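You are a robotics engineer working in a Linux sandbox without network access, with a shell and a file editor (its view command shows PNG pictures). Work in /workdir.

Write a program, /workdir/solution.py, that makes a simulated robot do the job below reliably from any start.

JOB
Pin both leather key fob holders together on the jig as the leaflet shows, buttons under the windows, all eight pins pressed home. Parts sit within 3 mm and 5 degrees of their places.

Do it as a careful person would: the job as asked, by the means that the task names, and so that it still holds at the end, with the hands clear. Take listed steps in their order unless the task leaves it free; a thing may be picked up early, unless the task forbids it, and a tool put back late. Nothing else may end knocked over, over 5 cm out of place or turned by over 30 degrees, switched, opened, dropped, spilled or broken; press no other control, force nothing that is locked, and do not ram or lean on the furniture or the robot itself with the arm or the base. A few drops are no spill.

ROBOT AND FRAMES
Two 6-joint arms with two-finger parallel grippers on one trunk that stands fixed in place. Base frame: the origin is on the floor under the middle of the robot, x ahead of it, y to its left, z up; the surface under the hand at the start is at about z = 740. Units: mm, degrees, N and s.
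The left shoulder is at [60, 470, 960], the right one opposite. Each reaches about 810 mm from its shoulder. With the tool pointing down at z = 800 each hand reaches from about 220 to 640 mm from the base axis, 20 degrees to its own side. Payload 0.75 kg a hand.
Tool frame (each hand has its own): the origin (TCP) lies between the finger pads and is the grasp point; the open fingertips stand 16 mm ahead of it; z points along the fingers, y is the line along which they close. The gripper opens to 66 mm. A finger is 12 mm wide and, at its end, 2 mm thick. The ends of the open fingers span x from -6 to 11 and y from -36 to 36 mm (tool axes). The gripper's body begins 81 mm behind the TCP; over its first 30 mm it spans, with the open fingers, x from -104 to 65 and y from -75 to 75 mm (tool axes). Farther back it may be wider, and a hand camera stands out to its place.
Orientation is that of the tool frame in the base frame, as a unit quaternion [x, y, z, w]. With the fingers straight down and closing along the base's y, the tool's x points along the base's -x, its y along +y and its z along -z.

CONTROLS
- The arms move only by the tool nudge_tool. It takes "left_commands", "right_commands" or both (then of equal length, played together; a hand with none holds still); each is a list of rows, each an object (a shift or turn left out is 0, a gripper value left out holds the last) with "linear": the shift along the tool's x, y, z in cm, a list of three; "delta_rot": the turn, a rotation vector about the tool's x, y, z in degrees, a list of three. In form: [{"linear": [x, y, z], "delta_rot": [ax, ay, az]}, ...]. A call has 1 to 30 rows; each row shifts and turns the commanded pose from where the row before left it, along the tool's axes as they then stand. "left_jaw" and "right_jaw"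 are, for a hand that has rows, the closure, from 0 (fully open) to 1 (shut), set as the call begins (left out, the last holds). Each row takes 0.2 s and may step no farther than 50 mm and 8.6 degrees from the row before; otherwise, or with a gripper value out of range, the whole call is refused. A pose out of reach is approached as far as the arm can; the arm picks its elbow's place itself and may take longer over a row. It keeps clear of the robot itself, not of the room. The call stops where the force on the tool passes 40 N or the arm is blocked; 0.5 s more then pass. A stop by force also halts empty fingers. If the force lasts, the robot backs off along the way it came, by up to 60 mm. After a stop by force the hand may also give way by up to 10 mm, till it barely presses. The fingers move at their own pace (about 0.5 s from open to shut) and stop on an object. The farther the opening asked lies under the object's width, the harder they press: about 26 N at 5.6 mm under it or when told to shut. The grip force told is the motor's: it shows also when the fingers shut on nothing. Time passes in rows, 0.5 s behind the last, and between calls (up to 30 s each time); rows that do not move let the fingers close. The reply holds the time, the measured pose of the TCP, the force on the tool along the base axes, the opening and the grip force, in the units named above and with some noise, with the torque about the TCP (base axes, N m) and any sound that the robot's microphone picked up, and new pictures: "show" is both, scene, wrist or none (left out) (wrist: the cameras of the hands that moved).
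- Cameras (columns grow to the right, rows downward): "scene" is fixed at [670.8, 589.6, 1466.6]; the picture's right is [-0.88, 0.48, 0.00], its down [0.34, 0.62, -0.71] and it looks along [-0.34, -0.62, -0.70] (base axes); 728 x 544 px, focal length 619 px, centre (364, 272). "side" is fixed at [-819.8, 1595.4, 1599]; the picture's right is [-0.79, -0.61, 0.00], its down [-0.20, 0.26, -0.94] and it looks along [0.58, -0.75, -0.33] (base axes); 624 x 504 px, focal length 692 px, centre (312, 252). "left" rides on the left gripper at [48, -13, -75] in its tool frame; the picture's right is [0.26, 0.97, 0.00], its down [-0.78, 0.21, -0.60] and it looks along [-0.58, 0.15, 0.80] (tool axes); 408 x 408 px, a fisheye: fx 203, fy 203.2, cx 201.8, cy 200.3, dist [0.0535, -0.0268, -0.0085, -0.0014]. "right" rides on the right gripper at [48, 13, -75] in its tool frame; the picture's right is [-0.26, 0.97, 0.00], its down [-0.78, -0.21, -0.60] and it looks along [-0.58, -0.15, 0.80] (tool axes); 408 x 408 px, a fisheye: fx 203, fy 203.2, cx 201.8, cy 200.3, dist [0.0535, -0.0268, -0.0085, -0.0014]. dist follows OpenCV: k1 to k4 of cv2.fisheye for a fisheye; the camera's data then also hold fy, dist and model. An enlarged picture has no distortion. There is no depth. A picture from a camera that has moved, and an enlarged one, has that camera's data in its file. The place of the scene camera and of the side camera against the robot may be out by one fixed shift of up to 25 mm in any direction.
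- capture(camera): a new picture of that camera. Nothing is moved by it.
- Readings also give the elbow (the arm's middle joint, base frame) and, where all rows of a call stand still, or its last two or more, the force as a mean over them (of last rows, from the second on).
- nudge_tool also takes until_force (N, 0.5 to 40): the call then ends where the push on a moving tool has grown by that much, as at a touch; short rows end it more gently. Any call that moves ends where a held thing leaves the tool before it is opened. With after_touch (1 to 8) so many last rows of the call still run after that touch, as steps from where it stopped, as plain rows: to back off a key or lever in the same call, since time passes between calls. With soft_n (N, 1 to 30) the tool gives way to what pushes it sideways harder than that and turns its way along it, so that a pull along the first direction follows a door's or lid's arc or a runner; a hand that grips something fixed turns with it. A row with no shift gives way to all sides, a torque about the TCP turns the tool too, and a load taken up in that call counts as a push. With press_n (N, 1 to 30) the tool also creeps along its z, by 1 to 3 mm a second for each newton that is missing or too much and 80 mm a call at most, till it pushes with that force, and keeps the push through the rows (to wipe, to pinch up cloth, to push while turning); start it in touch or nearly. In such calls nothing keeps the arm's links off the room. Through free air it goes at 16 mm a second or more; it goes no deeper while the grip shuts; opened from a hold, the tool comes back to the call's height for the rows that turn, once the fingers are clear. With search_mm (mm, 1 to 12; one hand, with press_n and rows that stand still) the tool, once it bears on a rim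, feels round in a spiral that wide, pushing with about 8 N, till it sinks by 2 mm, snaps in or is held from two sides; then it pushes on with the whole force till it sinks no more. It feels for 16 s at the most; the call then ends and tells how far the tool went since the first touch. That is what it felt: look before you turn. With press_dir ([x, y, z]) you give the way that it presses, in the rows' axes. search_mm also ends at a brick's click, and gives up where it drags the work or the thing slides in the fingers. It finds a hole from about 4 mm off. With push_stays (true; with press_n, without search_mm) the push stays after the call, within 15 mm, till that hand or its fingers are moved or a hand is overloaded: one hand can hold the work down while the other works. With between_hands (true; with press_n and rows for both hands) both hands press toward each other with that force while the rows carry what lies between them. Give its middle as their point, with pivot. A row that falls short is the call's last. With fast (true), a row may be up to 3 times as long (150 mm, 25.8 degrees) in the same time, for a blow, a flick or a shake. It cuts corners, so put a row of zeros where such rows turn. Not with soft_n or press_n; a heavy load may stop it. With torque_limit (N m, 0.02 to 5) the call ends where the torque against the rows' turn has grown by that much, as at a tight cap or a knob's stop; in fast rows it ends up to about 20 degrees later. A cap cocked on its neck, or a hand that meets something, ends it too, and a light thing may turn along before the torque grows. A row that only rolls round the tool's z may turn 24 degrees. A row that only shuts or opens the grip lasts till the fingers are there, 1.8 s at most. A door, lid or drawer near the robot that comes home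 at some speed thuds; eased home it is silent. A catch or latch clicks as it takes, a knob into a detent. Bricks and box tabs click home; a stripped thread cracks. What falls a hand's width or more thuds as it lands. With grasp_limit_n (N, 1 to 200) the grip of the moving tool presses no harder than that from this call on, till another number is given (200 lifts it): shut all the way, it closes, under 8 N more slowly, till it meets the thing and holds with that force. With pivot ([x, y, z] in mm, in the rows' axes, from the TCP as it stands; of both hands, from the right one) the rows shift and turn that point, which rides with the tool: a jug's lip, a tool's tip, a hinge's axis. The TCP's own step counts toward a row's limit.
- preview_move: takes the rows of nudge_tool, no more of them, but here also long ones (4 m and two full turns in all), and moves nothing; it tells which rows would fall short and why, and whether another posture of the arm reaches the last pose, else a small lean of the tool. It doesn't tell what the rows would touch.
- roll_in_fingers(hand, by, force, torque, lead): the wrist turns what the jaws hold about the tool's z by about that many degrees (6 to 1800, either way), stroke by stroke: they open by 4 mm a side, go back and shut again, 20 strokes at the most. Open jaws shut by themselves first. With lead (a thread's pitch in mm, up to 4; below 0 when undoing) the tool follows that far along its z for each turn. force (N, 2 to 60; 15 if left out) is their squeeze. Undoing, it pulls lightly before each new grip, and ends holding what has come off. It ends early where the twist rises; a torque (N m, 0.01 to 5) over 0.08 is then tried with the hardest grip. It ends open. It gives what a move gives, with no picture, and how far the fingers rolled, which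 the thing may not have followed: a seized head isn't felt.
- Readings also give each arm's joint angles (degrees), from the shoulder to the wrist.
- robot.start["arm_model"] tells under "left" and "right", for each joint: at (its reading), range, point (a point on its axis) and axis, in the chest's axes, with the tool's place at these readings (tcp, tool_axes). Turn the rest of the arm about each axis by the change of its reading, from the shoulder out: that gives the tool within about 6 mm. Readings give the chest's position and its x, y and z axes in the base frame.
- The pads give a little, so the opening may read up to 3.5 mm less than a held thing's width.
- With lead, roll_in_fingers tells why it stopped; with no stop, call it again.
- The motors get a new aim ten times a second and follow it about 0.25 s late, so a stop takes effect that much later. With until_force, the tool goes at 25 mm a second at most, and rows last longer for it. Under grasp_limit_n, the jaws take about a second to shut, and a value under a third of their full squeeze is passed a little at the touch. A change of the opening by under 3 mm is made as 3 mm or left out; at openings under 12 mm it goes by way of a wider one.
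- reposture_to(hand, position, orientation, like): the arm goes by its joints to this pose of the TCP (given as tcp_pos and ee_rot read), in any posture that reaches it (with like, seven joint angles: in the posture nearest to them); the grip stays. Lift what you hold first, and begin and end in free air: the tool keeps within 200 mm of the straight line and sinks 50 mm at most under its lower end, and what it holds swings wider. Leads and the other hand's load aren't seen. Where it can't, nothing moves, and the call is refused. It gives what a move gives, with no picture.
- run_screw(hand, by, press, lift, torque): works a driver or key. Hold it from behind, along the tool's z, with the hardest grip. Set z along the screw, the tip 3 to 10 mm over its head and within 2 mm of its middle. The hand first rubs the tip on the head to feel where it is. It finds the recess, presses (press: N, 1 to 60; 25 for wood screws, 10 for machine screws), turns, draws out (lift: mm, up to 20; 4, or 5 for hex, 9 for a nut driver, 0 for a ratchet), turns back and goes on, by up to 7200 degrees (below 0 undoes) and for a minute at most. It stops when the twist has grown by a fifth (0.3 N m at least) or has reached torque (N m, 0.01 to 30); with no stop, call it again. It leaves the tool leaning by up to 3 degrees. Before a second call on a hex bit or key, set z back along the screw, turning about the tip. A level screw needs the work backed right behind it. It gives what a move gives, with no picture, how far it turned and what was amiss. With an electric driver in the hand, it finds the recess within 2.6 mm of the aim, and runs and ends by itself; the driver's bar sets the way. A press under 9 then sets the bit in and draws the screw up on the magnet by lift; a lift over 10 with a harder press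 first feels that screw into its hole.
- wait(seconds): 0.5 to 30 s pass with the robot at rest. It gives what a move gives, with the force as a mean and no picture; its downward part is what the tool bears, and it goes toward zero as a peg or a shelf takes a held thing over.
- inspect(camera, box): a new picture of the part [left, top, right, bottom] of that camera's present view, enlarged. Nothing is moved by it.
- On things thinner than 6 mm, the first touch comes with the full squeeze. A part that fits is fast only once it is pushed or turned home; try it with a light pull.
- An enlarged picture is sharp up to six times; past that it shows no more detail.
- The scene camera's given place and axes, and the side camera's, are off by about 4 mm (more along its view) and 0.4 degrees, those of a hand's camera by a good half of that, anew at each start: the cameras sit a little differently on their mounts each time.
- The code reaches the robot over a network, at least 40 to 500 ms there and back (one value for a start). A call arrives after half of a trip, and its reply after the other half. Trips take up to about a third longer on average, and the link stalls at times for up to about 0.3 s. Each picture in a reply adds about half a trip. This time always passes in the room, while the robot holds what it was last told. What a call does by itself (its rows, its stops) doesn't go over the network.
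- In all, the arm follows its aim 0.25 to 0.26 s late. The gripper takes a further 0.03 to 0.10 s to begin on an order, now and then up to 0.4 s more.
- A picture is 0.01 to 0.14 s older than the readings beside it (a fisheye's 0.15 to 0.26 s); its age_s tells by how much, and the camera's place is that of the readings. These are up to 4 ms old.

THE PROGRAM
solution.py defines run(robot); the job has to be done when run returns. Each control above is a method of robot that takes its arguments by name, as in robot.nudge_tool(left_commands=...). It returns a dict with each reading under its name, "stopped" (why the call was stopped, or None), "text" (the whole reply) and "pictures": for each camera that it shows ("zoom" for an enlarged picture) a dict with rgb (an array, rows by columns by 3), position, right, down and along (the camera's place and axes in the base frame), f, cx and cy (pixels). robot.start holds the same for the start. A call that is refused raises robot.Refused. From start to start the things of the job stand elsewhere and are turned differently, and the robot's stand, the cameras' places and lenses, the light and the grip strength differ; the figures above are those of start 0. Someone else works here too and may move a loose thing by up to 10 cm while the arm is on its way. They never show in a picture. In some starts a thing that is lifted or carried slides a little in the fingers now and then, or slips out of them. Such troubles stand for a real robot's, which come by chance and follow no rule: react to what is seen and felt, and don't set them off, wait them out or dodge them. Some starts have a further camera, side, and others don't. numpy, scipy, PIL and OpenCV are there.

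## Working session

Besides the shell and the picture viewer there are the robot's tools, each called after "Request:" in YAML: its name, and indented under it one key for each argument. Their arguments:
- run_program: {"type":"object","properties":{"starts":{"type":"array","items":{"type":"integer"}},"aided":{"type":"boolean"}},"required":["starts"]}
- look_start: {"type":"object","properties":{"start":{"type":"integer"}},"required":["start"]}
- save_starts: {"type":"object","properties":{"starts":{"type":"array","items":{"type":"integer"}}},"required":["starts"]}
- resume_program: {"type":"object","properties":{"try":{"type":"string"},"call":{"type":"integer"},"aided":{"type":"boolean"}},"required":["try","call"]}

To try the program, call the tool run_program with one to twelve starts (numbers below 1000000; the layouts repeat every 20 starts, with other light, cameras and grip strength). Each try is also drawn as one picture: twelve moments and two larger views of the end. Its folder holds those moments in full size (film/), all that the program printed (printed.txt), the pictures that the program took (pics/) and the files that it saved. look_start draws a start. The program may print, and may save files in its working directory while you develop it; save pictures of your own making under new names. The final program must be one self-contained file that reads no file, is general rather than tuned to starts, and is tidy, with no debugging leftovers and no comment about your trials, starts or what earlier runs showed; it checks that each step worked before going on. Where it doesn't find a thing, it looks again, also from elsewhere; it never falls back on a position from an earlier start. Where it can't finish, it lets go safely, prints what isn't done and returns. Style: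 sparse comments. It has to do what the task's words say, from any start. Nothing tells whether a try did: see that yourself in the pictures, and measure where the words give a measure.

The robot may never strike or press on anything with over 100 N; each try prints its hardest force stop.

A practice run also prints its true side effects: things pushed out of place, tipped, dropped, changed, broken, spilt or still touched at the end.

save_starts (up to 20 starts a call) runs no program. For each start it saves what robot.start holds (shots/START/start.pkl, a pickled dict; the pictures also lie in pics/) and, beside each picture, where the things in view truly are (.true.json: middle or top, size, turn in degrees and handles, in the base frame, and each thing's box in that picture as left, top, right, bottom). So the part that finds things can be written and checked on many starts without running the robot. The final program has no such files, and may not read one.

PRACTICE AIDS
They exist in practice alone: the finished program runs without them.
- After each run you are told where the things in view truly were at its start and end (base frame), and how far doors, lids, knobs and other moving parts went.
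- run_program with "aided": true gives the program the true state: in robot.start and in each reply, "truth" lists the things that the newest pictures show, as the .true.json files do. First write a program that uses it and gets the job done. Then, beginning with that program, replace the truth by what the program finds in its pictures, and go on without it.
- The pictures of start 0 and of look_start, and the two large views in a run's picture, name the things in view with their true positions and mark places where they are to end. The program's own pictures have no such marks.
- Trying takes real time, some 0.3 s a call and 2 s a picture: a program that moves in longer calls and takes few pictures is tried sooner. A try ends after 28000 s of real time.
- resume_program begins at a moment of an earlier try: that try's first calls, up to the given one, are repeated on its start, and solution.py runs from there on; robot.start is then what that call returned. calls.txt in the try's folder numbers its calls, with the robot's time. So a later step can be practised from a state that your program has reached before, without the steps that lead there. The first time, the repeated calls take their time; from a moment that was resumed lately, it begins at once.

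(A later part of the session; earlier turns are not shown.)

Request:
run_program:
  starts: [0,1,3,4,13]
  aided: true

```text
start 0: the program ran to its end; ended at 4036 s after 3357 calls; force stops 0; side effects: fob pin beige is still touched; picture: runs/034_start0/film.png
truly, at the start (base frame, mm): plain shell middle [505.0, 120.0, 763.0], turned 0.0 degrees; car remote middle [557.0, -73.0, 761.0], turned 94.0 degrees; ring welt middle [489.0, 208.0, 761.0], turned 0.0 degrees; window shell middle [505.0, 296.0, 765.0], turned 0.0 degrees; plain shell middle [505.0, -190.0, 763.0], turned 0.0 degrees; car remote middle [363.0, -210.0, 761.0], turned -68.0 degrees; ring welt middle [489.0, -278.0, 761.0], turned 0.0 degrees; window shell middle [505.0, -366.0, 765.0], turned 0.0 degrees; stitching pin middle [293.0, -10.0, 746.0], turned 180.0 degrees; stitching pin middle [301.0, 251.0, 751.0], turned -159.0 degrees; stitching pin middle [580.0, 147.0, 758.0], turned 2.0 degrees; stitching pin middle [297.0, 12.0, 746.0], turned -163.0 degrees; stitching pin middle [541.0, 2.0, 758.0], turned 38.0 degrees; stitching pin middle [369.0, -86.0, 758.0], turned -91.0 degrees; stitching pin middle [605.0, -350.0, 746.0], turned 79.0 degrees; stitching pin middle [287.0, -338.0, 746.0], turned 180.0 degrees
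truly, at the end (base frame, mm): plain shell middle [461.0, 22.0, 783.0], turned 0.0 degrees; car remote middle [462.0, 21.0, 791.0], turned 0.0 degrees; ring welt middle [445.0, 22.0, 790.0], turned 0.0 degrees; window shell middle [461.0, 22.0, 798.0], turned 0.0 degrees; plain shell middle [460.0, -91.0, 783.0], turned 0.0 degrees; car remote middle [460.0, -90.0, 791.0], turned 0.0 degrees; ring welt middle [464.0, -63.0, 797.0], turned -71.0 degrees; window shell middle [520.0, -94.0, 780.0], turned -91.0 degrees; stitching pin middle [424.0, -112.0, 803.0], turned -46.0 degrees; stitching pin middle [424.0, 0.0, 802.0], turned 152.0 degrees; stitching pin middle [497.0, -1.0, 802.0], turned 174.0 degrees; stitching pin middle [498.0, -112.0, 842.0], turned 84.0 degrees; stitching pin middle [542.0, 2.0, 758.0], turned 38.0 degrees; stitching pin middle [498.0, 42.0, 803.0], turned -175.0 degrees; stitching pin middle [424.0, -69.0, 802.0], turned -156.0 degrees; stitching pin middle [425.0, 43.0, 802.0], turned -18.0 degrees
out in the fingers.
Trying again: the brass pin can't be made out in the fingers.
Trying again: the brass pin can't be made out in the fingers.
Trying again: the brass pin can't be made out in the fingers.
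Trying again: the brass pin can't be made out in the fingers.
Trying again: the brass pin can't be made out in the fingers.
Trying again: the brass pin can't be made out in the fingers.
Trying again: the brass pin can't be made out in the fingers.
Trying again: the brass pin can't be made out in the fingers.
Trying again: the brass pin can't be made out in the fingers.
Trying again: the brass pin can't be made out in the fingers.
Trying again: the brass pin can't be made out in the fingers.
Trying again: the brass pin can't be made out in the fingers.
Trying again: the brass pin can't be made out in the fingers.
Trying again: the brass pin can't be made out in the fingers.
Trying again: the brass pin can't be made out in the fingers.
Trying again: the brass pin can't be made out in the fingers.
Trying again: the brass pin can't be made out in the fingers.
Trying again: the brass pin can't be made out in the fingers.
Trying again: the brass pin can't be made out in the fingers.
Trying again: the brass pin can't be made out in the fingers.
Trying again: the brass pin can't be made out in the fingers.
Trying again: the brass pin can't be made out in the fingers.
Trying again: the brass pin can't be made out in the fingers.
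Trying again: the brass pin can't be made out in the fingers.
Trying again: the brass pin can't be made out in the fingers.
Trying again: the brass pin can't be made out in the fingers.
Trying again: the brass pin can't be made out in the fingers.
Trying again: the brass pin can't be made out in the fingers.
Trying again: the brass pin can't be made out in the fingers.
Trying again: the brass pin can't be made out in the fingers.
Trying again: the brass pin can't be made out in the fingers.
Trying again: the brass pin can't be made out in the fingers.
Trying again: the brass pin can't be made out in the fingers.
Trying again: the brass pin can't be made out in the fingers.
Trying again: the brass pin can't be made out in the fingers.
Trying again: the brass pin can't be made out in the fingers.
Trying again: the brass pin can't be made out in the fingers.
Trying again: the brass pin can't be made out in the fingers.
Trying again: the brass pin can't be made out in the fingers.
Trying again: the brass pin can't be made out in the fingers.

start 1: the program ran to its end; ended at 2343 s after 1561 calls; force stops 0; side effects: none; picture: runs/034_start1/film.png
truly, at the start (base frame, mm): plain shell middle [505.0, 120.0, 763.0], turned 0.0 degrees; car remote middle [407.0, 118.0, 761.0], turned 128.0 degrees; ring welt middle [488.0, 208.0, 761.0], turned 0.0 degrees; window shell middle [505.0, 296.0, 765.0], turned 0.0 degrees; plain shell middle [505.0, -190.0, 763.0], turned 0.0 degrees; car remote middle [370.0, -185.0, 761.0], turned 0.0 degrees; ring welt middle [489.0, -278.0, 761.0], turned 0.0 degrees; window shell middle [505.0, -366.0, 765.0], turned 0.0 degrees; stitching pin middle [325.0, -29.0, 758.0], turned 43.0 degrees; stitching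 pin middle [295.0, -31.0, 746.0], turned 76.0 degrees; stitching pin middle [377.0, 297.0, 758.0], turned -39.0 degrees; stitching pin middle [321.0, 257.0, 758.0], turned -34.0 degrees; stitching pin middle [350.0, -106.0, 758.0], turned 59.0 degrees; stitching pin middle [347.0, -221.0, 758.0], turned 72.0 degrees; stitching pin middle [377.0, -224.0, 758.0], turned 66.0 degrees; stitching pin middle [295.0, -311.0, 750.0], turned -36.0 degrees
truly, at the end (base frame, mm): plain shell middle [462.0, 22.0, 783.0], turned 0.0 degrees; car remote middle [461.0, 21.0, 791.0], turned -1.0 degrees; ring welt middle [445.0, 22.0, 790.0], turned 0.0 degrees; window shell middle [462.0, 22.0, 798.0], turned 0.0 degrees; plain shell middle [462.0, -91.0, 783.0], turned 0.0 degrees; car remote middle [462.0, -90.0, 791.0], turned 0.0 degrees; ring welt middle [445.0, -91.0, 790.0], turned 0.0 degrees; window shell middle [462.0, -91.0, 798.0], turned 0.0 degrees; stitching pin middle [498.0, -112.0, 797.0], turned -163.0 degrees; stitching pin middle [425.0, 0.0, 797.0], turned -115.0 degrees; stitching pin middle [498.0, 43.0, 797.0], turned 127.0 degrees; stitching pin middle [425.0, -112.0, 797.0], turned 154.0 degrees; stitching pin middle [498.0, -69.0, 797.0], turned -165.0 degrees; stitching pin middle [425.0, -69.0, 797.0], turned -150.0 degrees; stitching pin middle [498.0, 0.0, 797.0], turned 176.0 degrees; stitching pin middle [425.0, 43.0, 797.0], turned -85.0 degrees
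Trying again: the brass pin is no longer where it was.
Trying again: the brass pin is no longer where it was.
Trying again: the brass pin is no longer where it was.

start 3: the program ran to its end; ended at 5796 s after 3920 calls; force stops 0; side effects: none; picture: runs/034_start3/film.png
truly, at the start (base frame, mm): plain shell middle [505.0, 120.0, 763.0], turned 0.0 degrees; car remote middle [390.0, 112.0, 761.0], turned -15.0 degrees; ring welt middle [489.0, 208.0, 761.0], turned 0.0 degrees; window shell middle [505.0, 296.0, 765.0], turned 0.0 degrees; plain shell middle [505.0, -190.0, 763.0], turned 0.0 degrees; car remote middle [345.0, -66.0, 761.0], turned -119.0 degrees; ring welt middle [489.0, -278.0, 761.0], turned 0.0 degrees; window shell middle [505.0, -366.0, 765.0], turned 0.0 degrees; stitching pin middle [343.0, 354.0, 751.0], turned 85.0 degrees; stitching pin middle [411.0, 328.0, 758.0], turned 5.0 degrees; stitching pin middle [283.0, 203.0, 746.0], turned -121.0 degrees; stitching pin middle [403.0, 279.0, 758.0], turned -73.0 degrees; stitching pin middle [599.0, -203.0, 746.0], turned -76.0 degrees; stitching pin middle [617.0, -331.0, 746.0], turned -178.0 degrees; stitching pin middle [387.0, -206.0, 758.0], turned 77.0 degrees; stitching pin middle [422.0, -405.0, 758.0], turned -29.0 degrees
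truly, at the end (base frame, mm): plain shell middle [461.0, 21.0, 783.0], turned 0.0 degrees; car remote middle [461.0, 21.0, 791.0], turned 0.0 degrees; ring welt middle [445.0, 21.0, 790.0], turned 0.0 degrees; window shell middle [461.0, 21.0, 798.0], turned 0.0 degrees; plain shell middle [461.0, -91.0, 783.0], turned 0.0 degrees; car remote middle [461.0, -91.0, 791.0], turned 1.0 degrees; ring welt middle [445.0, -91.0, 790.0], turned 1.0 degrees; window shell middle [461.0, -91.0, 798.0], turned 0.0 degrees; stitching pin middle [425.0, 42.0, 802.0], turned 67.0 degrees; stitching pin middle [498.0, -1.0, 802.0], turned 145.0 degrees; stitching pin middle [425.0, -1.0, 801.0], turned -127.0 degrees; stitching pin middle [498.0, 42.0, 802.0], turned 125.0 degrees; stitching pin middle [590.0, -197.0, 746.0], turned -10.0 degrees; stitching pin middle [425.0, -70.0, 802.0], turned 55.0 degrees; stitching pin middle [498.0, -70.0, 803.0], turned -164.0 degrees; stitching pin middle [498.0, -113.0, 802.0], turned -165.0 degrees
ain: the brass pin is no longer where it was.
Trying again: the brass pin is no longer where it was.
Trying again: the brass pin is no longer where it was.
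Trying again: the brass pin is no longer where it was.
Trying again: the brass pin is no longer where it was.
Trying again: the brass pin is no longer where it was.
Trying again: the brass pin is no longer where it was.
Trying again: the brass pin is no longer where it was.
Trying again: the brass pin is no longer where it was.
Trying again: the brass pin is no longer where it was.
Trying again: the brass pin is no longer where it was.
Trying again: the brass pin is no longer where it was.
Trying again: the brass pin is no longer where it was.
Trying again: the brass pin is no longer where it was.
Trying again: the brass pin is no longer where it was.
Trying again: the brass pin is no longer where it was.
Trying again: the brass pin is no longer where it was.
Trying again: the brass pin is no longer where it was.
Trying again: the brass pin is no longer where it was.
Trying again: the brass pin is no longer where it was.
Trying again: the brass pin is no longer where it was.
Trying again: the brass pin is no longer where it was.
Trying again: the brass pin is no longer where it was.
Trying again: the brass pin is no longer where it was.
Trying again: the brass pin is no longer where it was.
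Trying again: the brass pin is no longer where it was.
Trying again: the brass pin is no longer where it was.
Trying again: the brass pin is no longer where it was.
Trying again: the brass pin is no longer where it was.
Trying again: the brass pin is no longer where it was.
Trying again: the brass pin is no longer where it was.
Trying again: the brass pin is no longer where it was.
Trying again: the brass pin is no longer where it was.
Trying again: the brass pin is no longer where it was.
Trying again: the brass pin has shifted.
Trying again: the brass pin is no longer where it was.
Trying again: the fingers missed the brass pin.
Trying again: the brass pin is no longer where it was.
Trying again: the brass pin is no longer where it was.
Trying again: the brass pin is no longer where it was.
Trying again: the brass pin is no longer where it was.
Trying again: the brass pin is no longer where it was.
Trying again: the brass pin is no longer where it was.
Trying again: the brass pin is no longer where it was.
Trying again: the brass pin is no longer where it was.
Trying again: the brass pin is no longer where it was.

start 4: the program ran to its end; ended at 2765 s after 2223 calls; force stops 0; side effects: none; picture: runs/034_start4/film.png
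truly, at the start (base frame, mm): plain shell middle [505.0, 120.0, 763.0], turned 0.0 degrees; car remote middle [421.0, 118.0, 761.0], turned -105.0 degrees; ring welt middle [489.0, 208.0, 761.0], turned 0.0 degrees; window shell middle [505.0, 296.0, 765.0], turned 0.0 degrees; plain shell middle [505.0, -190.0, 763.0], turned 0.0 degrees; car remote middle [396.0, -197.0, 761.0], turned 78.0 degrees; ring welt middle [489.0, -278.0, 761.0], turned 0.0 degrees; window shell middle [505.0, -366.0, 765.0], turned 0.0 degrees; stitching pin middle [334.0, -116.0, 758.0], turned -129.0 degrees; stitching pin middle [399.0, 266.0, 758.0], turned 81.0 degrees; stitching pin middle [301.0, 59.0, 751.0], turned 131.0 degrees; stitching pin middle [603.0, 246.0, 760.0], turned 17.0 degrees; stitching pin middle [570.0, -318.0, 758.0], turned 86.0 degrees; stitching pin middle [370.0, -297.0, 758.0], turned -84.0 degrees; stitching pin middle [394.0, -254.0, 758.0], turned 108.0 degrees; stitching pin middle [320.0, -163.0, 758.0], turned -172.0 degrees
truly, at the end (base frame, mm): plain shell middle [461.0, 22.0, 783.0], turned 0.0 degrees; car remote middle [461.0, 22.0, 791.0], turned 0.0 degrees; ring welt middle [445.0, 22.0, 790.0], turned 0.0 degrees; window shell middle [461.0, 22.0, 798.0], turned 0.0 degrees; plain shell middle [462.0, -90.0, 783.0], turned 0.0 degrees; car remote middle [461.0, -90.0, 791.0], turned 0.0 degrees; ring welt middle [445.0, -90.0, 790.0], turned 0.0 degrees; window shell middle [461.0, -91.0, 798.0], turned 0.0 degrees; stitching pin middle [425.0, 43.0, 797.0], turned -138.0 degrees; stitching pin middle [498.0, 44.0, 797.0], turned 95.0 degrees; stitching pin middle [425.0, -112.0, 797.0], turned 102.0 degrees; stitching pin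 middle [425.0, -69.0, 797.0], turned -136.0 degrees; stitching pin middle [498.0, -112.0, 797.0], turned -75.0 degrees; stitching pin middle [425.0, 0.0, 797.0], turned -134.0 degrees; stitching pin middle [498.0, -69.0, 797.0], turned 175.0 degrees; stitching pin middle [498.0, 0.0, 797.0], turned 175.0 degrees
Trying again: the fingers missed the tan window shell.
Trying again: the brass pin is no longer where it was.
Trying again: the brass pin is no longer where it was.
Trying again: the brass pin can't be made out in the fingers.
Trying again: the brass pin can't be made out in the fingers.
Trying again: the right hand could not be lined up.

start 13: the program ran to its end; ended at 3658 s after 2905 calls; force stops 0; side effects: none; picture: runs/034_start13/film.png
truly, at the start (base frame, mm): plain shell middle [605.0, 120.0, 763.0], turned 0.0 degrees; car remote middle [464.0, 141.0, 761.0], turned -32.0 degrees; ring welt middle [589.0, 208.0, 761.0], turned 0.0 degrees; window shell middle [605.0, 296.0, 765.0], turned 0.0 degrees; plain shell middle [605.0, -190.0, 763.0], turned 0.0 degrees; car remote middle [450.0, -98.0, 761.0], turned 61.0 degrees; ring welt middle [589.0, -278.0, 761.0], turned 0.0 degrees; window shell middle [605.0, -366.0, 765.0], turned 0.0 degrees; stitching pin middle [732.0, 246.0, 746.0], turned 95.0 degrees; stitching pin middle [399.0, 55.0, 751.0], turned 59.0 degrees; stitching pin middle [417.0, 250.0, 758.0], turned -64.0 degrees; stitching pin middle [542.0, 288.0, 758.0], turned -7.0 degrees; stitching pin middle [645.0, -97.0, 758.0], turned -83.0 degrees; stitching pin middle [485.0, -279.0, 758.0], turned -18.0 degrees; stitching pin middle [450.0, -191.0, 758.0], turned 70.0 degrees; stitching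 pin middle [400.0, -112.0, 758.0], turned -74.0 degrees
truly, at the end (base frame, mm): plain shell middle [562.0, 21.0, 783.0], turned 0.0 degrees; car remote middle [561.0, 22.0, 791.0], turned 1.0 degrees; ring welt middle [545.0, 22.0, 790.0], turned 0.0 degrees; window shell middle [561.0, 21.0, 798.0], turned 0.0 degrees; plain shell middle [562.0, -91.0, 783.0], turned 0.0 degrees; car remote middle [562.0, -90.0, 791.0], turned -1.0 degrees; ring welt middle [545.0, -90.0, 790.0], turned 0.0 degrees; window shell middle [562.0, -90.0, 798.0], turned 0.0 degrees; stitching pin middle [525.0, 0.0, 802.0], turned -63.0 degrees; stitching pin middle [598.0, 0.0, 802.0], turned 35.0 degrees; stitching pin middle [525.0, -112.0, 802.0], turned 162.0 degrees; stitching pin middle [598.0, -69.0, 802.0], turned -105.0 degrees; stitching pin middle [645.0, -97.0, 758.0], turned -83.0 degrees; stitching pin middle [525.0, -69.0, 803.0], turned 176.0 degrees; stitching pin middle [598.0, -112.0, 802.0], turned 175.0 degrees; stitching pin middle [525.0, 43.0, 802.0], turned -132.0 degrees
ass pin is out of reach.
Trying again: the brass pin is out of reach.
Trying again: the brass pin is out of reach.
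Trying again: the brass pin is out of reach.
Trying again: the brass pin is out of reach.
Trying again: the brass pin is out of reach.
Trying again: the brass pin is out of reach.
Trying again: the brass pin is out of reach.
Trying again: the brass pin is out of reach.
Trying again: the brass pin is out of reach.
Trying again: the brass pin is out of reach.
Trying again: the brass pin is out of reach.
Trying again: the brass pin is out of reach.
Trying again: the brass pin is out of reach.
Trying again: the brass pin is out of reach.
Trying again: the brass pin is out of reach.
Trying again: the brass pin is out of reach.
Trying again: the brass pin is out of reach.
Trying again: the brass pin is out of reach.
Trying again: the brass pin is out of reach.
Trying again: the brass pin is out of reach.
Trying again: the brass pin is out of reach.
Trying again: the brass pin is out of reach.
Trying again: the brass pin is out of reach.
Trying again: the brass pin is out of reach.
Trying again: the brass pin is out of reach.
Trying again: the brass pin is out of reach.
Trying again: the brass pin is out of reach.
Trying again: the brass pin is out of reach.
Trying again: the brass pin is out of reach.
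Trying again: the brass pin is out of reach.
Trying again: the brass pin is out of reach.
Trying again: the brass pin is out of reach.
Trying again: the brass pin is out of reach.
Trying again: the brass pin is out of reach.
Trying again: the brass pin is out of reach.
Trying again: the brass pin is out of reach.
Trying again: the brass pin is out of reach.
Trying again: the brass pin is out of reach.
Trying again: the brass pin is out of reach.
Trying again: the brass pin is out of reach.
Trying again: the brass pin is out of reach.
Trying again: the brass pin is out of reach.
Trying again: the brass pin is out of reach.
Trying again: the brass pin is out of reach.
Trying again: the brass pin is out of reach.
Trying again: the brass pin is out of reach.
Trying again: the brass pin is out of reach.
Trying again: the brass pin is out of reach.
Trying again: the brass pin is out of reach.
Trying again: the brass pin is out of reach.
Trying again: the brass pin is out of reach.
Trying again: the brass pin is out of reach.
Trying again: the brass pin is out of reach.
Trying again: the brass pin is out of reach.
Trying again: the brass pin is out of reach.
```

```bash
cd /workdir; for s in 1 4; do echo == $s; grep -v "^\[[0-9]*\]  " runs/034_start$s/dbg.txt | grep -v "^\[[0-9]*\] PUT.*last\|confirm True\|fingers \[" | cut -c1-150 | head -75; done
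```

```text
== 1
[57] PICK left tan plain shell at [ 35. 155. 765.] rot [0. 0. 0.] head 0 tilt 25 camz 0.4 yz 0.0 open 66.0 cost 2.38 last True
[173] RESULT tan plain shell [ 0.45 -0.11 -0.06  0.69  0.06  0.04] 0.96/564 o032_result.jpg
[173] PICK right green plain shell at [  35. -155.  765.] rot [0. 0. 0.] head 0 tilt 25 camz 0.4 yz 0.0 open 66.0 cost 2.0 last True
[241] RESULT green plain shell [-0.44 -0.61 -0.88 -0.33  0.04  0.22] 0.91/538 o038_result.jpg
[241] PICK left black remote at [-63.3 152.5 760.6] rot [  0.1  -0.5 127.9] head 127 tilt 15 camz 0.3 yz 0.0 open 49.0 cost 2.69 last True
[277] RESULT black remote [-0.15  0.42 -0.35  0.29  0.1  -0.29] 0.94/338 o043_result.jpg
[277] PICK right blue remote at [-100.3 -149.6  760.7] rot [-0.8 -0.3 -0.2] head -3 tilt 15 camz 0.3 yz 0.0 open 49.0 cost 1.56 last True
[324] RESULT blue remote [ 0.35 -0.86  0.28 -1.5  -0.77  1.4 ] 0.96/343 o048_result.jpg
[324] PICK left brown welt at [ 35. 243. 759.] rot [0. 0. 0.] head 0 tilt 25 camz 0.4 yz 0.0 open 66.0 cost 2.29 last True
[396] RESULT brown welt [ 0.12  0.73 -0.29  0.03  0.04 -0.16] 0.85/447 o054_result.jpg
[396] PICK right brown welt at [  35. -243.  759.] rot [0. 0. 0.] head 0 tilt 20 camz 0.3 yz 0.0 open 66.0 cost 2.22 last True
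[494] RESULT brown welt [ 0.54 -0.04 -0.09  0.08 -0.07  0.09] 0.82/424 o061_result.jpg
[494] PICK left tan window shell at [ 35. 331. 759.] rot [0. 0. 0.] head 0 tilt 20 camz 0.3 yz 0.0 open 55.5 cost 0.91 last True
[552] RESULT tan window shell [ 0.04  0.51  0.37  0.11 -0.42 -0.05] 0.95/474 o066_result.jpg
[552] PICK right green window shell at [  35. -331.  759.] rot [0. 0. 0.] head 0 tilt 20 camz 0.3 yz 0.0 open 55.5 cost 0.84 last True
[613] RESULT green window shell [ 0.28 -0.14  0.41  0.   -0.67  0.22] 0.92/456 o071_result.jpg
[613] PICK left brass pin at [-84.2 342.9 758.1] head -126 pitch 0.0 head -126 tilt 30 camz -0.5 yz -0.0 open 23.0 cost 0.13 last True
[642] INSERT (1, 36.5, 21.5) [0. 0.] head -70 tilt 60 camz 0.9 yz 0.0
[686] RESULT pin [0.19 0.05 4.09] lean 0.53 0.57/50 o076_pin.jpg
[686] PICK right brass pin at [-131.9  -64.1  758. ] head -31 pitch 0.0 head -31 tilt 30 camz -0.5 yz -0.0 open 23.0 cost 0.13 last True
[706] INSERT (-1, 36.5, 21.5) [0. 0.] head -1 tilt 59 camz 0.9 yz 0.0
[734] RESULT pin [-0.36 -0.57  6.22] lean 0.96 0.95/83 o081_pin.jpg
[734] PICK right brass pin at [ -80.8 -194.2  758.1] head 153 pitch -0.1 head 153 tilt 30 camz -0.5 yz -0.0 open 23.0 cost 0.52 last True
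[753] INSERT (1, 36.5, -21.5) [0. 0.] head 10 tilt 60 camz 0.9 yz 0.0
[784] RESULT pin [-0.31  0.07  5.4 ] lean 0.64 0.88/79 o086_pin.jpg
[784] PICK right brass pin at [-154.5   15.8  758.1] head -39 pitch 0.2 head -39 tilt 30 camz -0.5 yz -0.0 open 23.0 cost 2.42 last True
[814] INSERT (-1, 36.5, -21.5) [0. 0.] head 0 tilt 59 camz 0.9 yz 0.0
[847] RESULT pin [-0.2  -0.07  7.12] lean 0.68 0.94/83 o091_pin.jpg
[847] PICK right brass pin at [-186.1 -284.   747. ] head 36 pitch 14.8 head -144 tilt 0 camz 0.0 yz -0.0 open 23.0 cost 15.93 last False
[866] PUT brass pin STOP [-135.   -0.  758.] head 88 tilt 16 camz 0.3 yz 0.0
[883] PICK left brass pin at [-134.6   -0.4  758.1] head -89 pitch -1.8 head -89 tilt 28 camz -0.5 yz 0.0 open 23.0 cost 0.13 last True
[915] INSERT (1, -36.5, 21.5) [0. 0.] head -100 tilt 61 camz 0.9 yz -0.0
[970] RESULT pin [0.12 0.36 4.3 ] lean 0.49 0.75/66 o101_pin.jpg
[970] PICK right brass pin at [-110.4 -190.4  758.1] head 157 pitch 0.1 head -114 tilt 20 camz -0.0 yz 0.3 open 17.0 cost 24.41 last False
[993] PUT brass pin STOP [-135.   -0.  758.] head -12 tilt 0 camz 0.0 yz -0.0
[1006] PICK right brass pin at [-135.1   -1.1  758.1] head 121 pitch -2.1 head 121 tilt 28 camz -0.5 yz -0.0 open 23.0 cost 0.13 last True
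[1022] INSERT (-1, -36.5, 21.5) [0. 0.] head 10 tilt 61 camz 0.9 yz 0.0
[1048] RESULT pin [-0.37 -0.76  7.12] lean 1.13 0.89/80 o110_pin.jpg
[1048] DRAG ['brass pin at [-178.9   -9.6  746.1] head 76 pitch 0.1', 'brass pin at [-141.5  302.9  758. ] head -124 pitch -0.1']
[1070] DRAGGED [('brass pin at [-195.8  -10.   746. ] head 75 pitch 0.2', array([-28.,   0.,   0.]))] head 173 tilt 10 camz 0.2 yz -0.0
[1070] TROUBLE the brass pin is no longer where it was
[1077] PICK left brass pin at [-183.7   -8.4  746. ] head 76 pitch 0.1 head -104 tilt 15 camz 0.3 yz -0.0 open 17.0 cost 19.15 last False
[1104] PUT brass pin STOP [-135.   80.  758.] head -90 tilt 15 camz 0.3 yz -0.0
[1125] PICK right brass pin at [-135.1   79.7  758.1] head 90 pitch 1.5 head 90 tilt 31 camz -0.5 yz -0.0 open 23.0 cost 0.13 last True
[1143] INSERT (1, -36.5, -21.5) [0. 0.] head 20 tilt 58 camz 0.9 yz 0.0
[1179] RESULT pin [-0.68 -0.16  6.93] lean 1.03 0.87/77 o123_pin.jpg
[1179] DRAG ['brass pin at [-141.5  302.9  758. ] head -124 pitch -0.1']
[1208] DRAGGED [('brass pin at [-143.8  305.5  758.1] head -123 pitch 0.1', array([-24.,  14.,   0.]))] head 80 tilt 10 camz 0.2 yz -0.0
[1208] DRAG ['brass pin at [-143.8  305.5  758.1] head -123 pitch 0.1']
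[1228] DRAGGED [('brass pin at [-158.4  296.7  757.9] head -124 pitch -0.1', array([-24., -14.,   0.]))] head 151 tilt 10 camz 0.2 yz -0.0
[1228] TROUBLE the brass pin is no longer where it was
[1234] DRAG ['brass pin at [-144.2  304.7  758.1] head -125 pitch -0.0']
[1253] DRAGGED [('brass pin at [-146.6  306.6  758. ] head -121 pitch -0.1', array([-28.,   0.,   0.]))] head 137 tilt 11 camz 0.2 yz -0.0
[1253] DRAG ['brass pin at [-146.6  306.6  758. ] head -121 pitch -0.1']
[1273] DRAGGED [('brass pin at [-155.7  291.7  757.8] head -123 pitch -0.2', array([-14., -24.,   0.]))] head 119 tilt 20 camz 0.3 yz 0.0
[1273] TROUBLE the brass pin is no longer where it was
[1279] PICK left brass pin at [-148.   305.4  758.4] head -124 pitch 11.9 head 30 tilt 20 camz -0.3 yz -0.2 open 17.0 cost 26.97 last False
[1313] PUT brass pin STOP [-135.  120.  758.] head -119 tilt 27 camz -0.5 yz 0.0
[1333] PICK right brass pin at [-134.6  119.6  758.1] head 61 pitch -1.5 head 61 tilt 29 camz -0.5 yz -0.0 open 23.0 cost 0.38 last True
[1357] INSERT (-1, -36.5, -21.5) [0. 0.] head 20 tilt 59 camz 0.9 yz 0.0
[1384] RESULT pin [-0.77 -0.83  6.12] lean 1.62 0.85/74 o146_pin.jpg
[1384] PRESS (-1, -36.5, -21.5)
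[1406] PRESS (-1, -36.5, 21.5)
[1429] PRESS (-1, 36.5, -21.5)
[1451] PRESS (-1, 36.5, 21.5)
[1469] PRESS (1, -36.5, -21.5)
[1492] PRESS (1, -36.5, 21.5)
[1515] PRESS (1, 36.5, -21.5)
[1537] PRESS (1, 36.5, 21.5)
[1559] DONE
[1561] cpu 77.92 t 2343.0
== 4
[66] PICK left tan plain shell at [ 35. 155. 765.] rot [0. 0. 0.] head 0 tilt 25 camz 0.4 yz 0.0 open 66.0 cost 2.37 last True
[242] RESULT tan plain shell [ 0.14 -0.06 -0.25  0.38 -0.08  0.17] 0.91/507 o035_result.jpg
[242] PICK right green plain shell at [  35. -155.  765.] rot [0. 0. 0.] head 0 tilt 25 camz 0.4 yz 0.0 open 66.0 cost 2.0 last True
[315] RESULT green plain shell [-0.23 -1.03 -0.7  -0.35  0.11  0.1 ] 0.91/535 o042_result.jpg
[315] PICK left black remote at [-48.4 153.4 760.9] rot [   0.    -0.2 -104.8] head -104 tilt 25 camz 0.4 yz -0.0 open 49.0 cost 0.34 last True
[414] RESULT black remote [ 0.02 -0.56 -0.77  0.11  0.11  0.29] 0.89/316 o049_result.jpg
[414] PICK right blue remote at [ -73.8 -163.4  760.8] rot [ 0.2 -0.3 77.7] head 78 tilt 20 camz 0.3 yz -0.0 open 49.0 cost 0.38 last True
[516] RESULT blue remote [ 0.53 -0.27 -0.41 -0.66 -0.7  -0.03] 0.92/328 o056_result.jpg
[516] PICK left brown welt at [ 35. 243. 759.] rot [0. 0. 0.] head 0 tilt 25 camz 0.4 yz 0.0 open 66.0 cost 2.3 last True
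[599] RESULT brown welt [-0.26  0.39 -0.31  0.4  -0.55  0.09] 0.87/449 o062_result.jpg
[599] PICK right brown welt at [  35. -243.  759.] rot [0. 0. 0.] head 0 tilt 15 camz 0.3 yz 0.0 open 66.0 cost 2.4 last True
[650] RESULT brown welt [ 0.3  -0.54 -0.22  0.18  0.05  0.09] 0.78/401 o067_result.jpg
[650] PICK left tan window shell at [ 35. 331. 759.] rot [0. 0. 0.] head 0 tilt 20 camz 0.3 yz 0.0 open 55.5 cost 0.93 last True
[758] RESULT tan window shell [ 0.08  1.57  0.43  0.35 -0.46 -0.31] 0.91/458 o075_result.jpg
[758] PICK left tan window shell at [ -8.9  57.6 793.1] rot [ 0.3 -0.5 -0.3] head 1 tilt 25 camz 0.4 yz -0.0 open 55.5 cost 53.28 last False
[774] PUT tan window shell STOP [-135.   79.  752.] head -88 tilt 24 camz 0.4 yz -0.0
[834] PICK left tan window shell at [-134.1   77.8  752. ] rot [ -0.3  -0.3 -89.8] head -90 tilt 25 camz 0.4 yz 0.0 open 55.5 cost 0.25 last True
[849] TROUBLE the fingers missed the tan window shell
[851] DRAG ['tan window shell at [-136.9   77.5  755. ] rot [ -3.4   2.9 -90.4]']
[870] DRAGGED [('tan window shell at [-139.2   78.8  752.9] rot [ -0.5  -0.4 -91.4]', array([-28.,   0.,   0.]))] head 9 tilt 10 camz 0.2 yz -0.0
[870] PICK left tan window shell at [-139.2   78.8  752.9] rot [ -0.5  -0.4 -91.4] head -91 tilt 26 camz 0.4 yz 0.0 open 55.5 cost 0.24 last True
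[915] RESULT tan window shell [-0.01  0.11  0.08  0.22 -0.35  0.09] 0.93/455 o092_result.jpg
[915] PICK right green window shell at [  35. -331.  759.] rot [0. 0. 0.] head 0 tilt 5 camz -0.1 yz 0.0 open 55.5 cost 1.24 last True
[1011] RESULT green window shell [-0.21 -0.01 -0.28  0.14  0.22 -0.03] 0.90/409 o099_result.jpg
[1011] PICK left brass pin at [-66.6 287.4 758.1] head 110 pitch -0.1 head 110 tilt 30 camz -0.5 yz -0.0 open 23.0 cost 0.37 last True
[1032] INSERT (1, 36.5, 21.5) [0. 0.] head -70 tilt 61 camz 0.9 yz -0.0
[1093] RESULT pin [0.2  0.22 4.44] lean 0.84 0.65/57 o105_pin.jpg
[1093] PICK right brass pin at [ -67.6 -230.4  758.1] head 130 pitch 0.0 head 130 tilt 30 camz -0.5 yz -0.0 open 23.0 cost 0.13 last True
[1122] INSERT (-1, 36.5, 21.5) [0. 0.] head 10 tilt 60 camz 0.9 yz 0.0
[1162] RESULT pin [-0.04 -0.35  6.12] lean 0.24 0.88/79 o110_pin.jpg
[1162] PICK right brass pin at [-135.7 -125.7  758.1] head -167 pitch -0.1 head -167 tilt 30 camz -0.5 yz -0.0 open 23.0 cost 1.18 last True
[1180] INSERT (1, 36.5, -21.5) [0. 0.] head 10 tilt 59 camz 0.9 yz -0.0
[1212] RESULT pin [-0.58  0.18  5.75] lean 0.87 0.91/81 o115_pin.jpg
[1212] PICK right brass pin at [ 104.3 -296.3  758.1] head 109 pitch -0.1 head 93 tilt 31 camz -0.5 yz -0.2 open 17.0 cost 8.33 last True
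[1217] TROUBLE the brass pin is no longer where it was
[1223] PICK right brass pin at [  41.9 -289.9  758.1] head 132 pitch 0.2 head 132 tilt 30 camz -0.5 yz -0.0 open 23.0 cost 0.49 last True
[1239] INSERT (-1, 36.5, -21.5) [0. 0.] head 0 tilt 60 camz 0.9 yz -0.0
[1278] RESULT pin [-0.22 -0.41  6.19] lean 0.54 0.93/83 o123_pin.jpg
[1278] PICK right brass pin at [-125.4  -73.4  758.2] head -139 pitch -0.4 head -122 tilt 31 camz -0.5 yz 0.2 open 17.0 cost 12.16 last True
[1299] INSERT (1, -36.5, 21.5) [0. 0.] head 30 tilt 59 camz 0.9 yz -0.0
[1385] RESULT pin [-0.48 -0.36  5.04] lean 0.86 0.92/80 o131_pin.jpg
[1385] PICK left brass pin at [133.6 281.9 746.4] head -112 pitch 87.2 head -90 tilt 27 camz 0.5 yz -0.0 open 17.0 cost 28.44 last False
[1419] PUT brass pin STOP [-46. 320. 758.] head -91 tilt 59 camz -0.9 yz 0.0
[1439] PICK left brass pin at [-45.3 319.2 758.1] head 89 pitch 0.1 head 90 tilt 30 camz -0.5 yz -0.0 open 23.0 cost 0.21 last True
[1457] INSERT (-1, -36.5, 21.5) [0. 0.] head -29 tilt 61 camz 0.9 yz -0.0
[1500] RESULT pin [-0.66  0.33  5.26] lean 1.26 0.94/82 o140_pin.jpg
[1500] PICK right brass pin at [ -96.7 -248.4  758.1] head -98 pitch -0.1 head 172 tilt 30 camz -0.0 yz 0.5 open 17.0 cost 28.01 last False
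[1506] TROUBLE the brass pin is no longer where it was
[1512] PICK right brass pin at [ -94.9 -249.   758. ] head -104 pitch -0.2 head -158 tilt 24 camz 0.2 yz 0.3 open 17.0 cost 25.01 last False
[1540] PUT brass pin STOP [-135.  -81.  758.] head 122 tilt 14 camz 0.2 yz -0.0
[1559] PICK right brass pin at [-135.   -80.   758.1] head 120 pitch 2.6 head 120 tilt 33 camz -0.5 yz -0.0 open 23.0 cost 0.13 last True
[1578] INSERT (1, -36.5, -21.5) [0. 0.] head 20 tilt 60 camz 0.9 yz -0.0
[1610] TROUBLE the brass pin can't be made out in the fingers
[1612] INSERT (1, -36.5, -21.5) [-0.  0.] head 30 tilt 59 camz 0.9 yz 0.0
[1656] TROUBLE the brass pin can't be made out in the fingers
[1658] INSERT (1, -36.5, -21.5) [ 0.05 -0.7 ] head 30 tilt 59 camz 0.9 yz 0.0
[1770] RESULT pin [-0.69 -0.28  5.84] lean 0.94 0.85/77 o160_pin.jpg
[1770] DRAG ['brass pin at [-179.8  102.4  746.1] head -63 pitch -0.1']
[1797] DRAGGED [('brass pin at [-190.5   97.1  745.8] head -52 pitch -0.1', array([-28.,   0.,   0.]))] head -166 tilt 20 camz 0.3 yz 0.0
[1797] PICK left brass pin at [-190.5   97.1  745.8] head -52 pitch -0.1 head 129 tilt 15 camz 0.3 yz 0.0 open 23.0 cost 17.24 last False
[1816] PUT brass pin STOP [-135.   79.  758.] head -151 tilt 14 camz 0.2 yz -0.0
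[1830] PICK right brass pin at [-135.9   80.8  758.1] head 29 pitch -0.1 head 29 tilt 30 camz -0.5 yz -0.0 open 23.0 cost 0.16 last True
[1860] INSERT (-1, -36.5, -21.5) [0. 0.] head 31 tilt 60 camz 0.9 yz -0.0
[1987] TROUBLE the right hand could not be lined up
[1989] INSERT (-1, -36.5, -21.5) [-0.  0.] head 29 tilt 59 camz 0.9 yz 0.0
[2023] RESULT pin [-0.6  -0.87  3.52] lean 1.5 0.72/62 o180_pin.jpg
[2023] PRESS (-1, -36.5, -21.5)
[2039] PRESS (-1, -36.5, 21.5)
[2071] PRESS (-1, 36.5, -21.5)
[2090] PRESS (-1, 36.5, 21.5)
[2112] PRESS (1, -36.5, -21.5)
[2134] PRESS (1, -36.5, 21.5)
[2154] PRESS (1, 36.5, -21.5)
[2181] PRESS (1, 36.5, 21.5)
[2221] DONE
```

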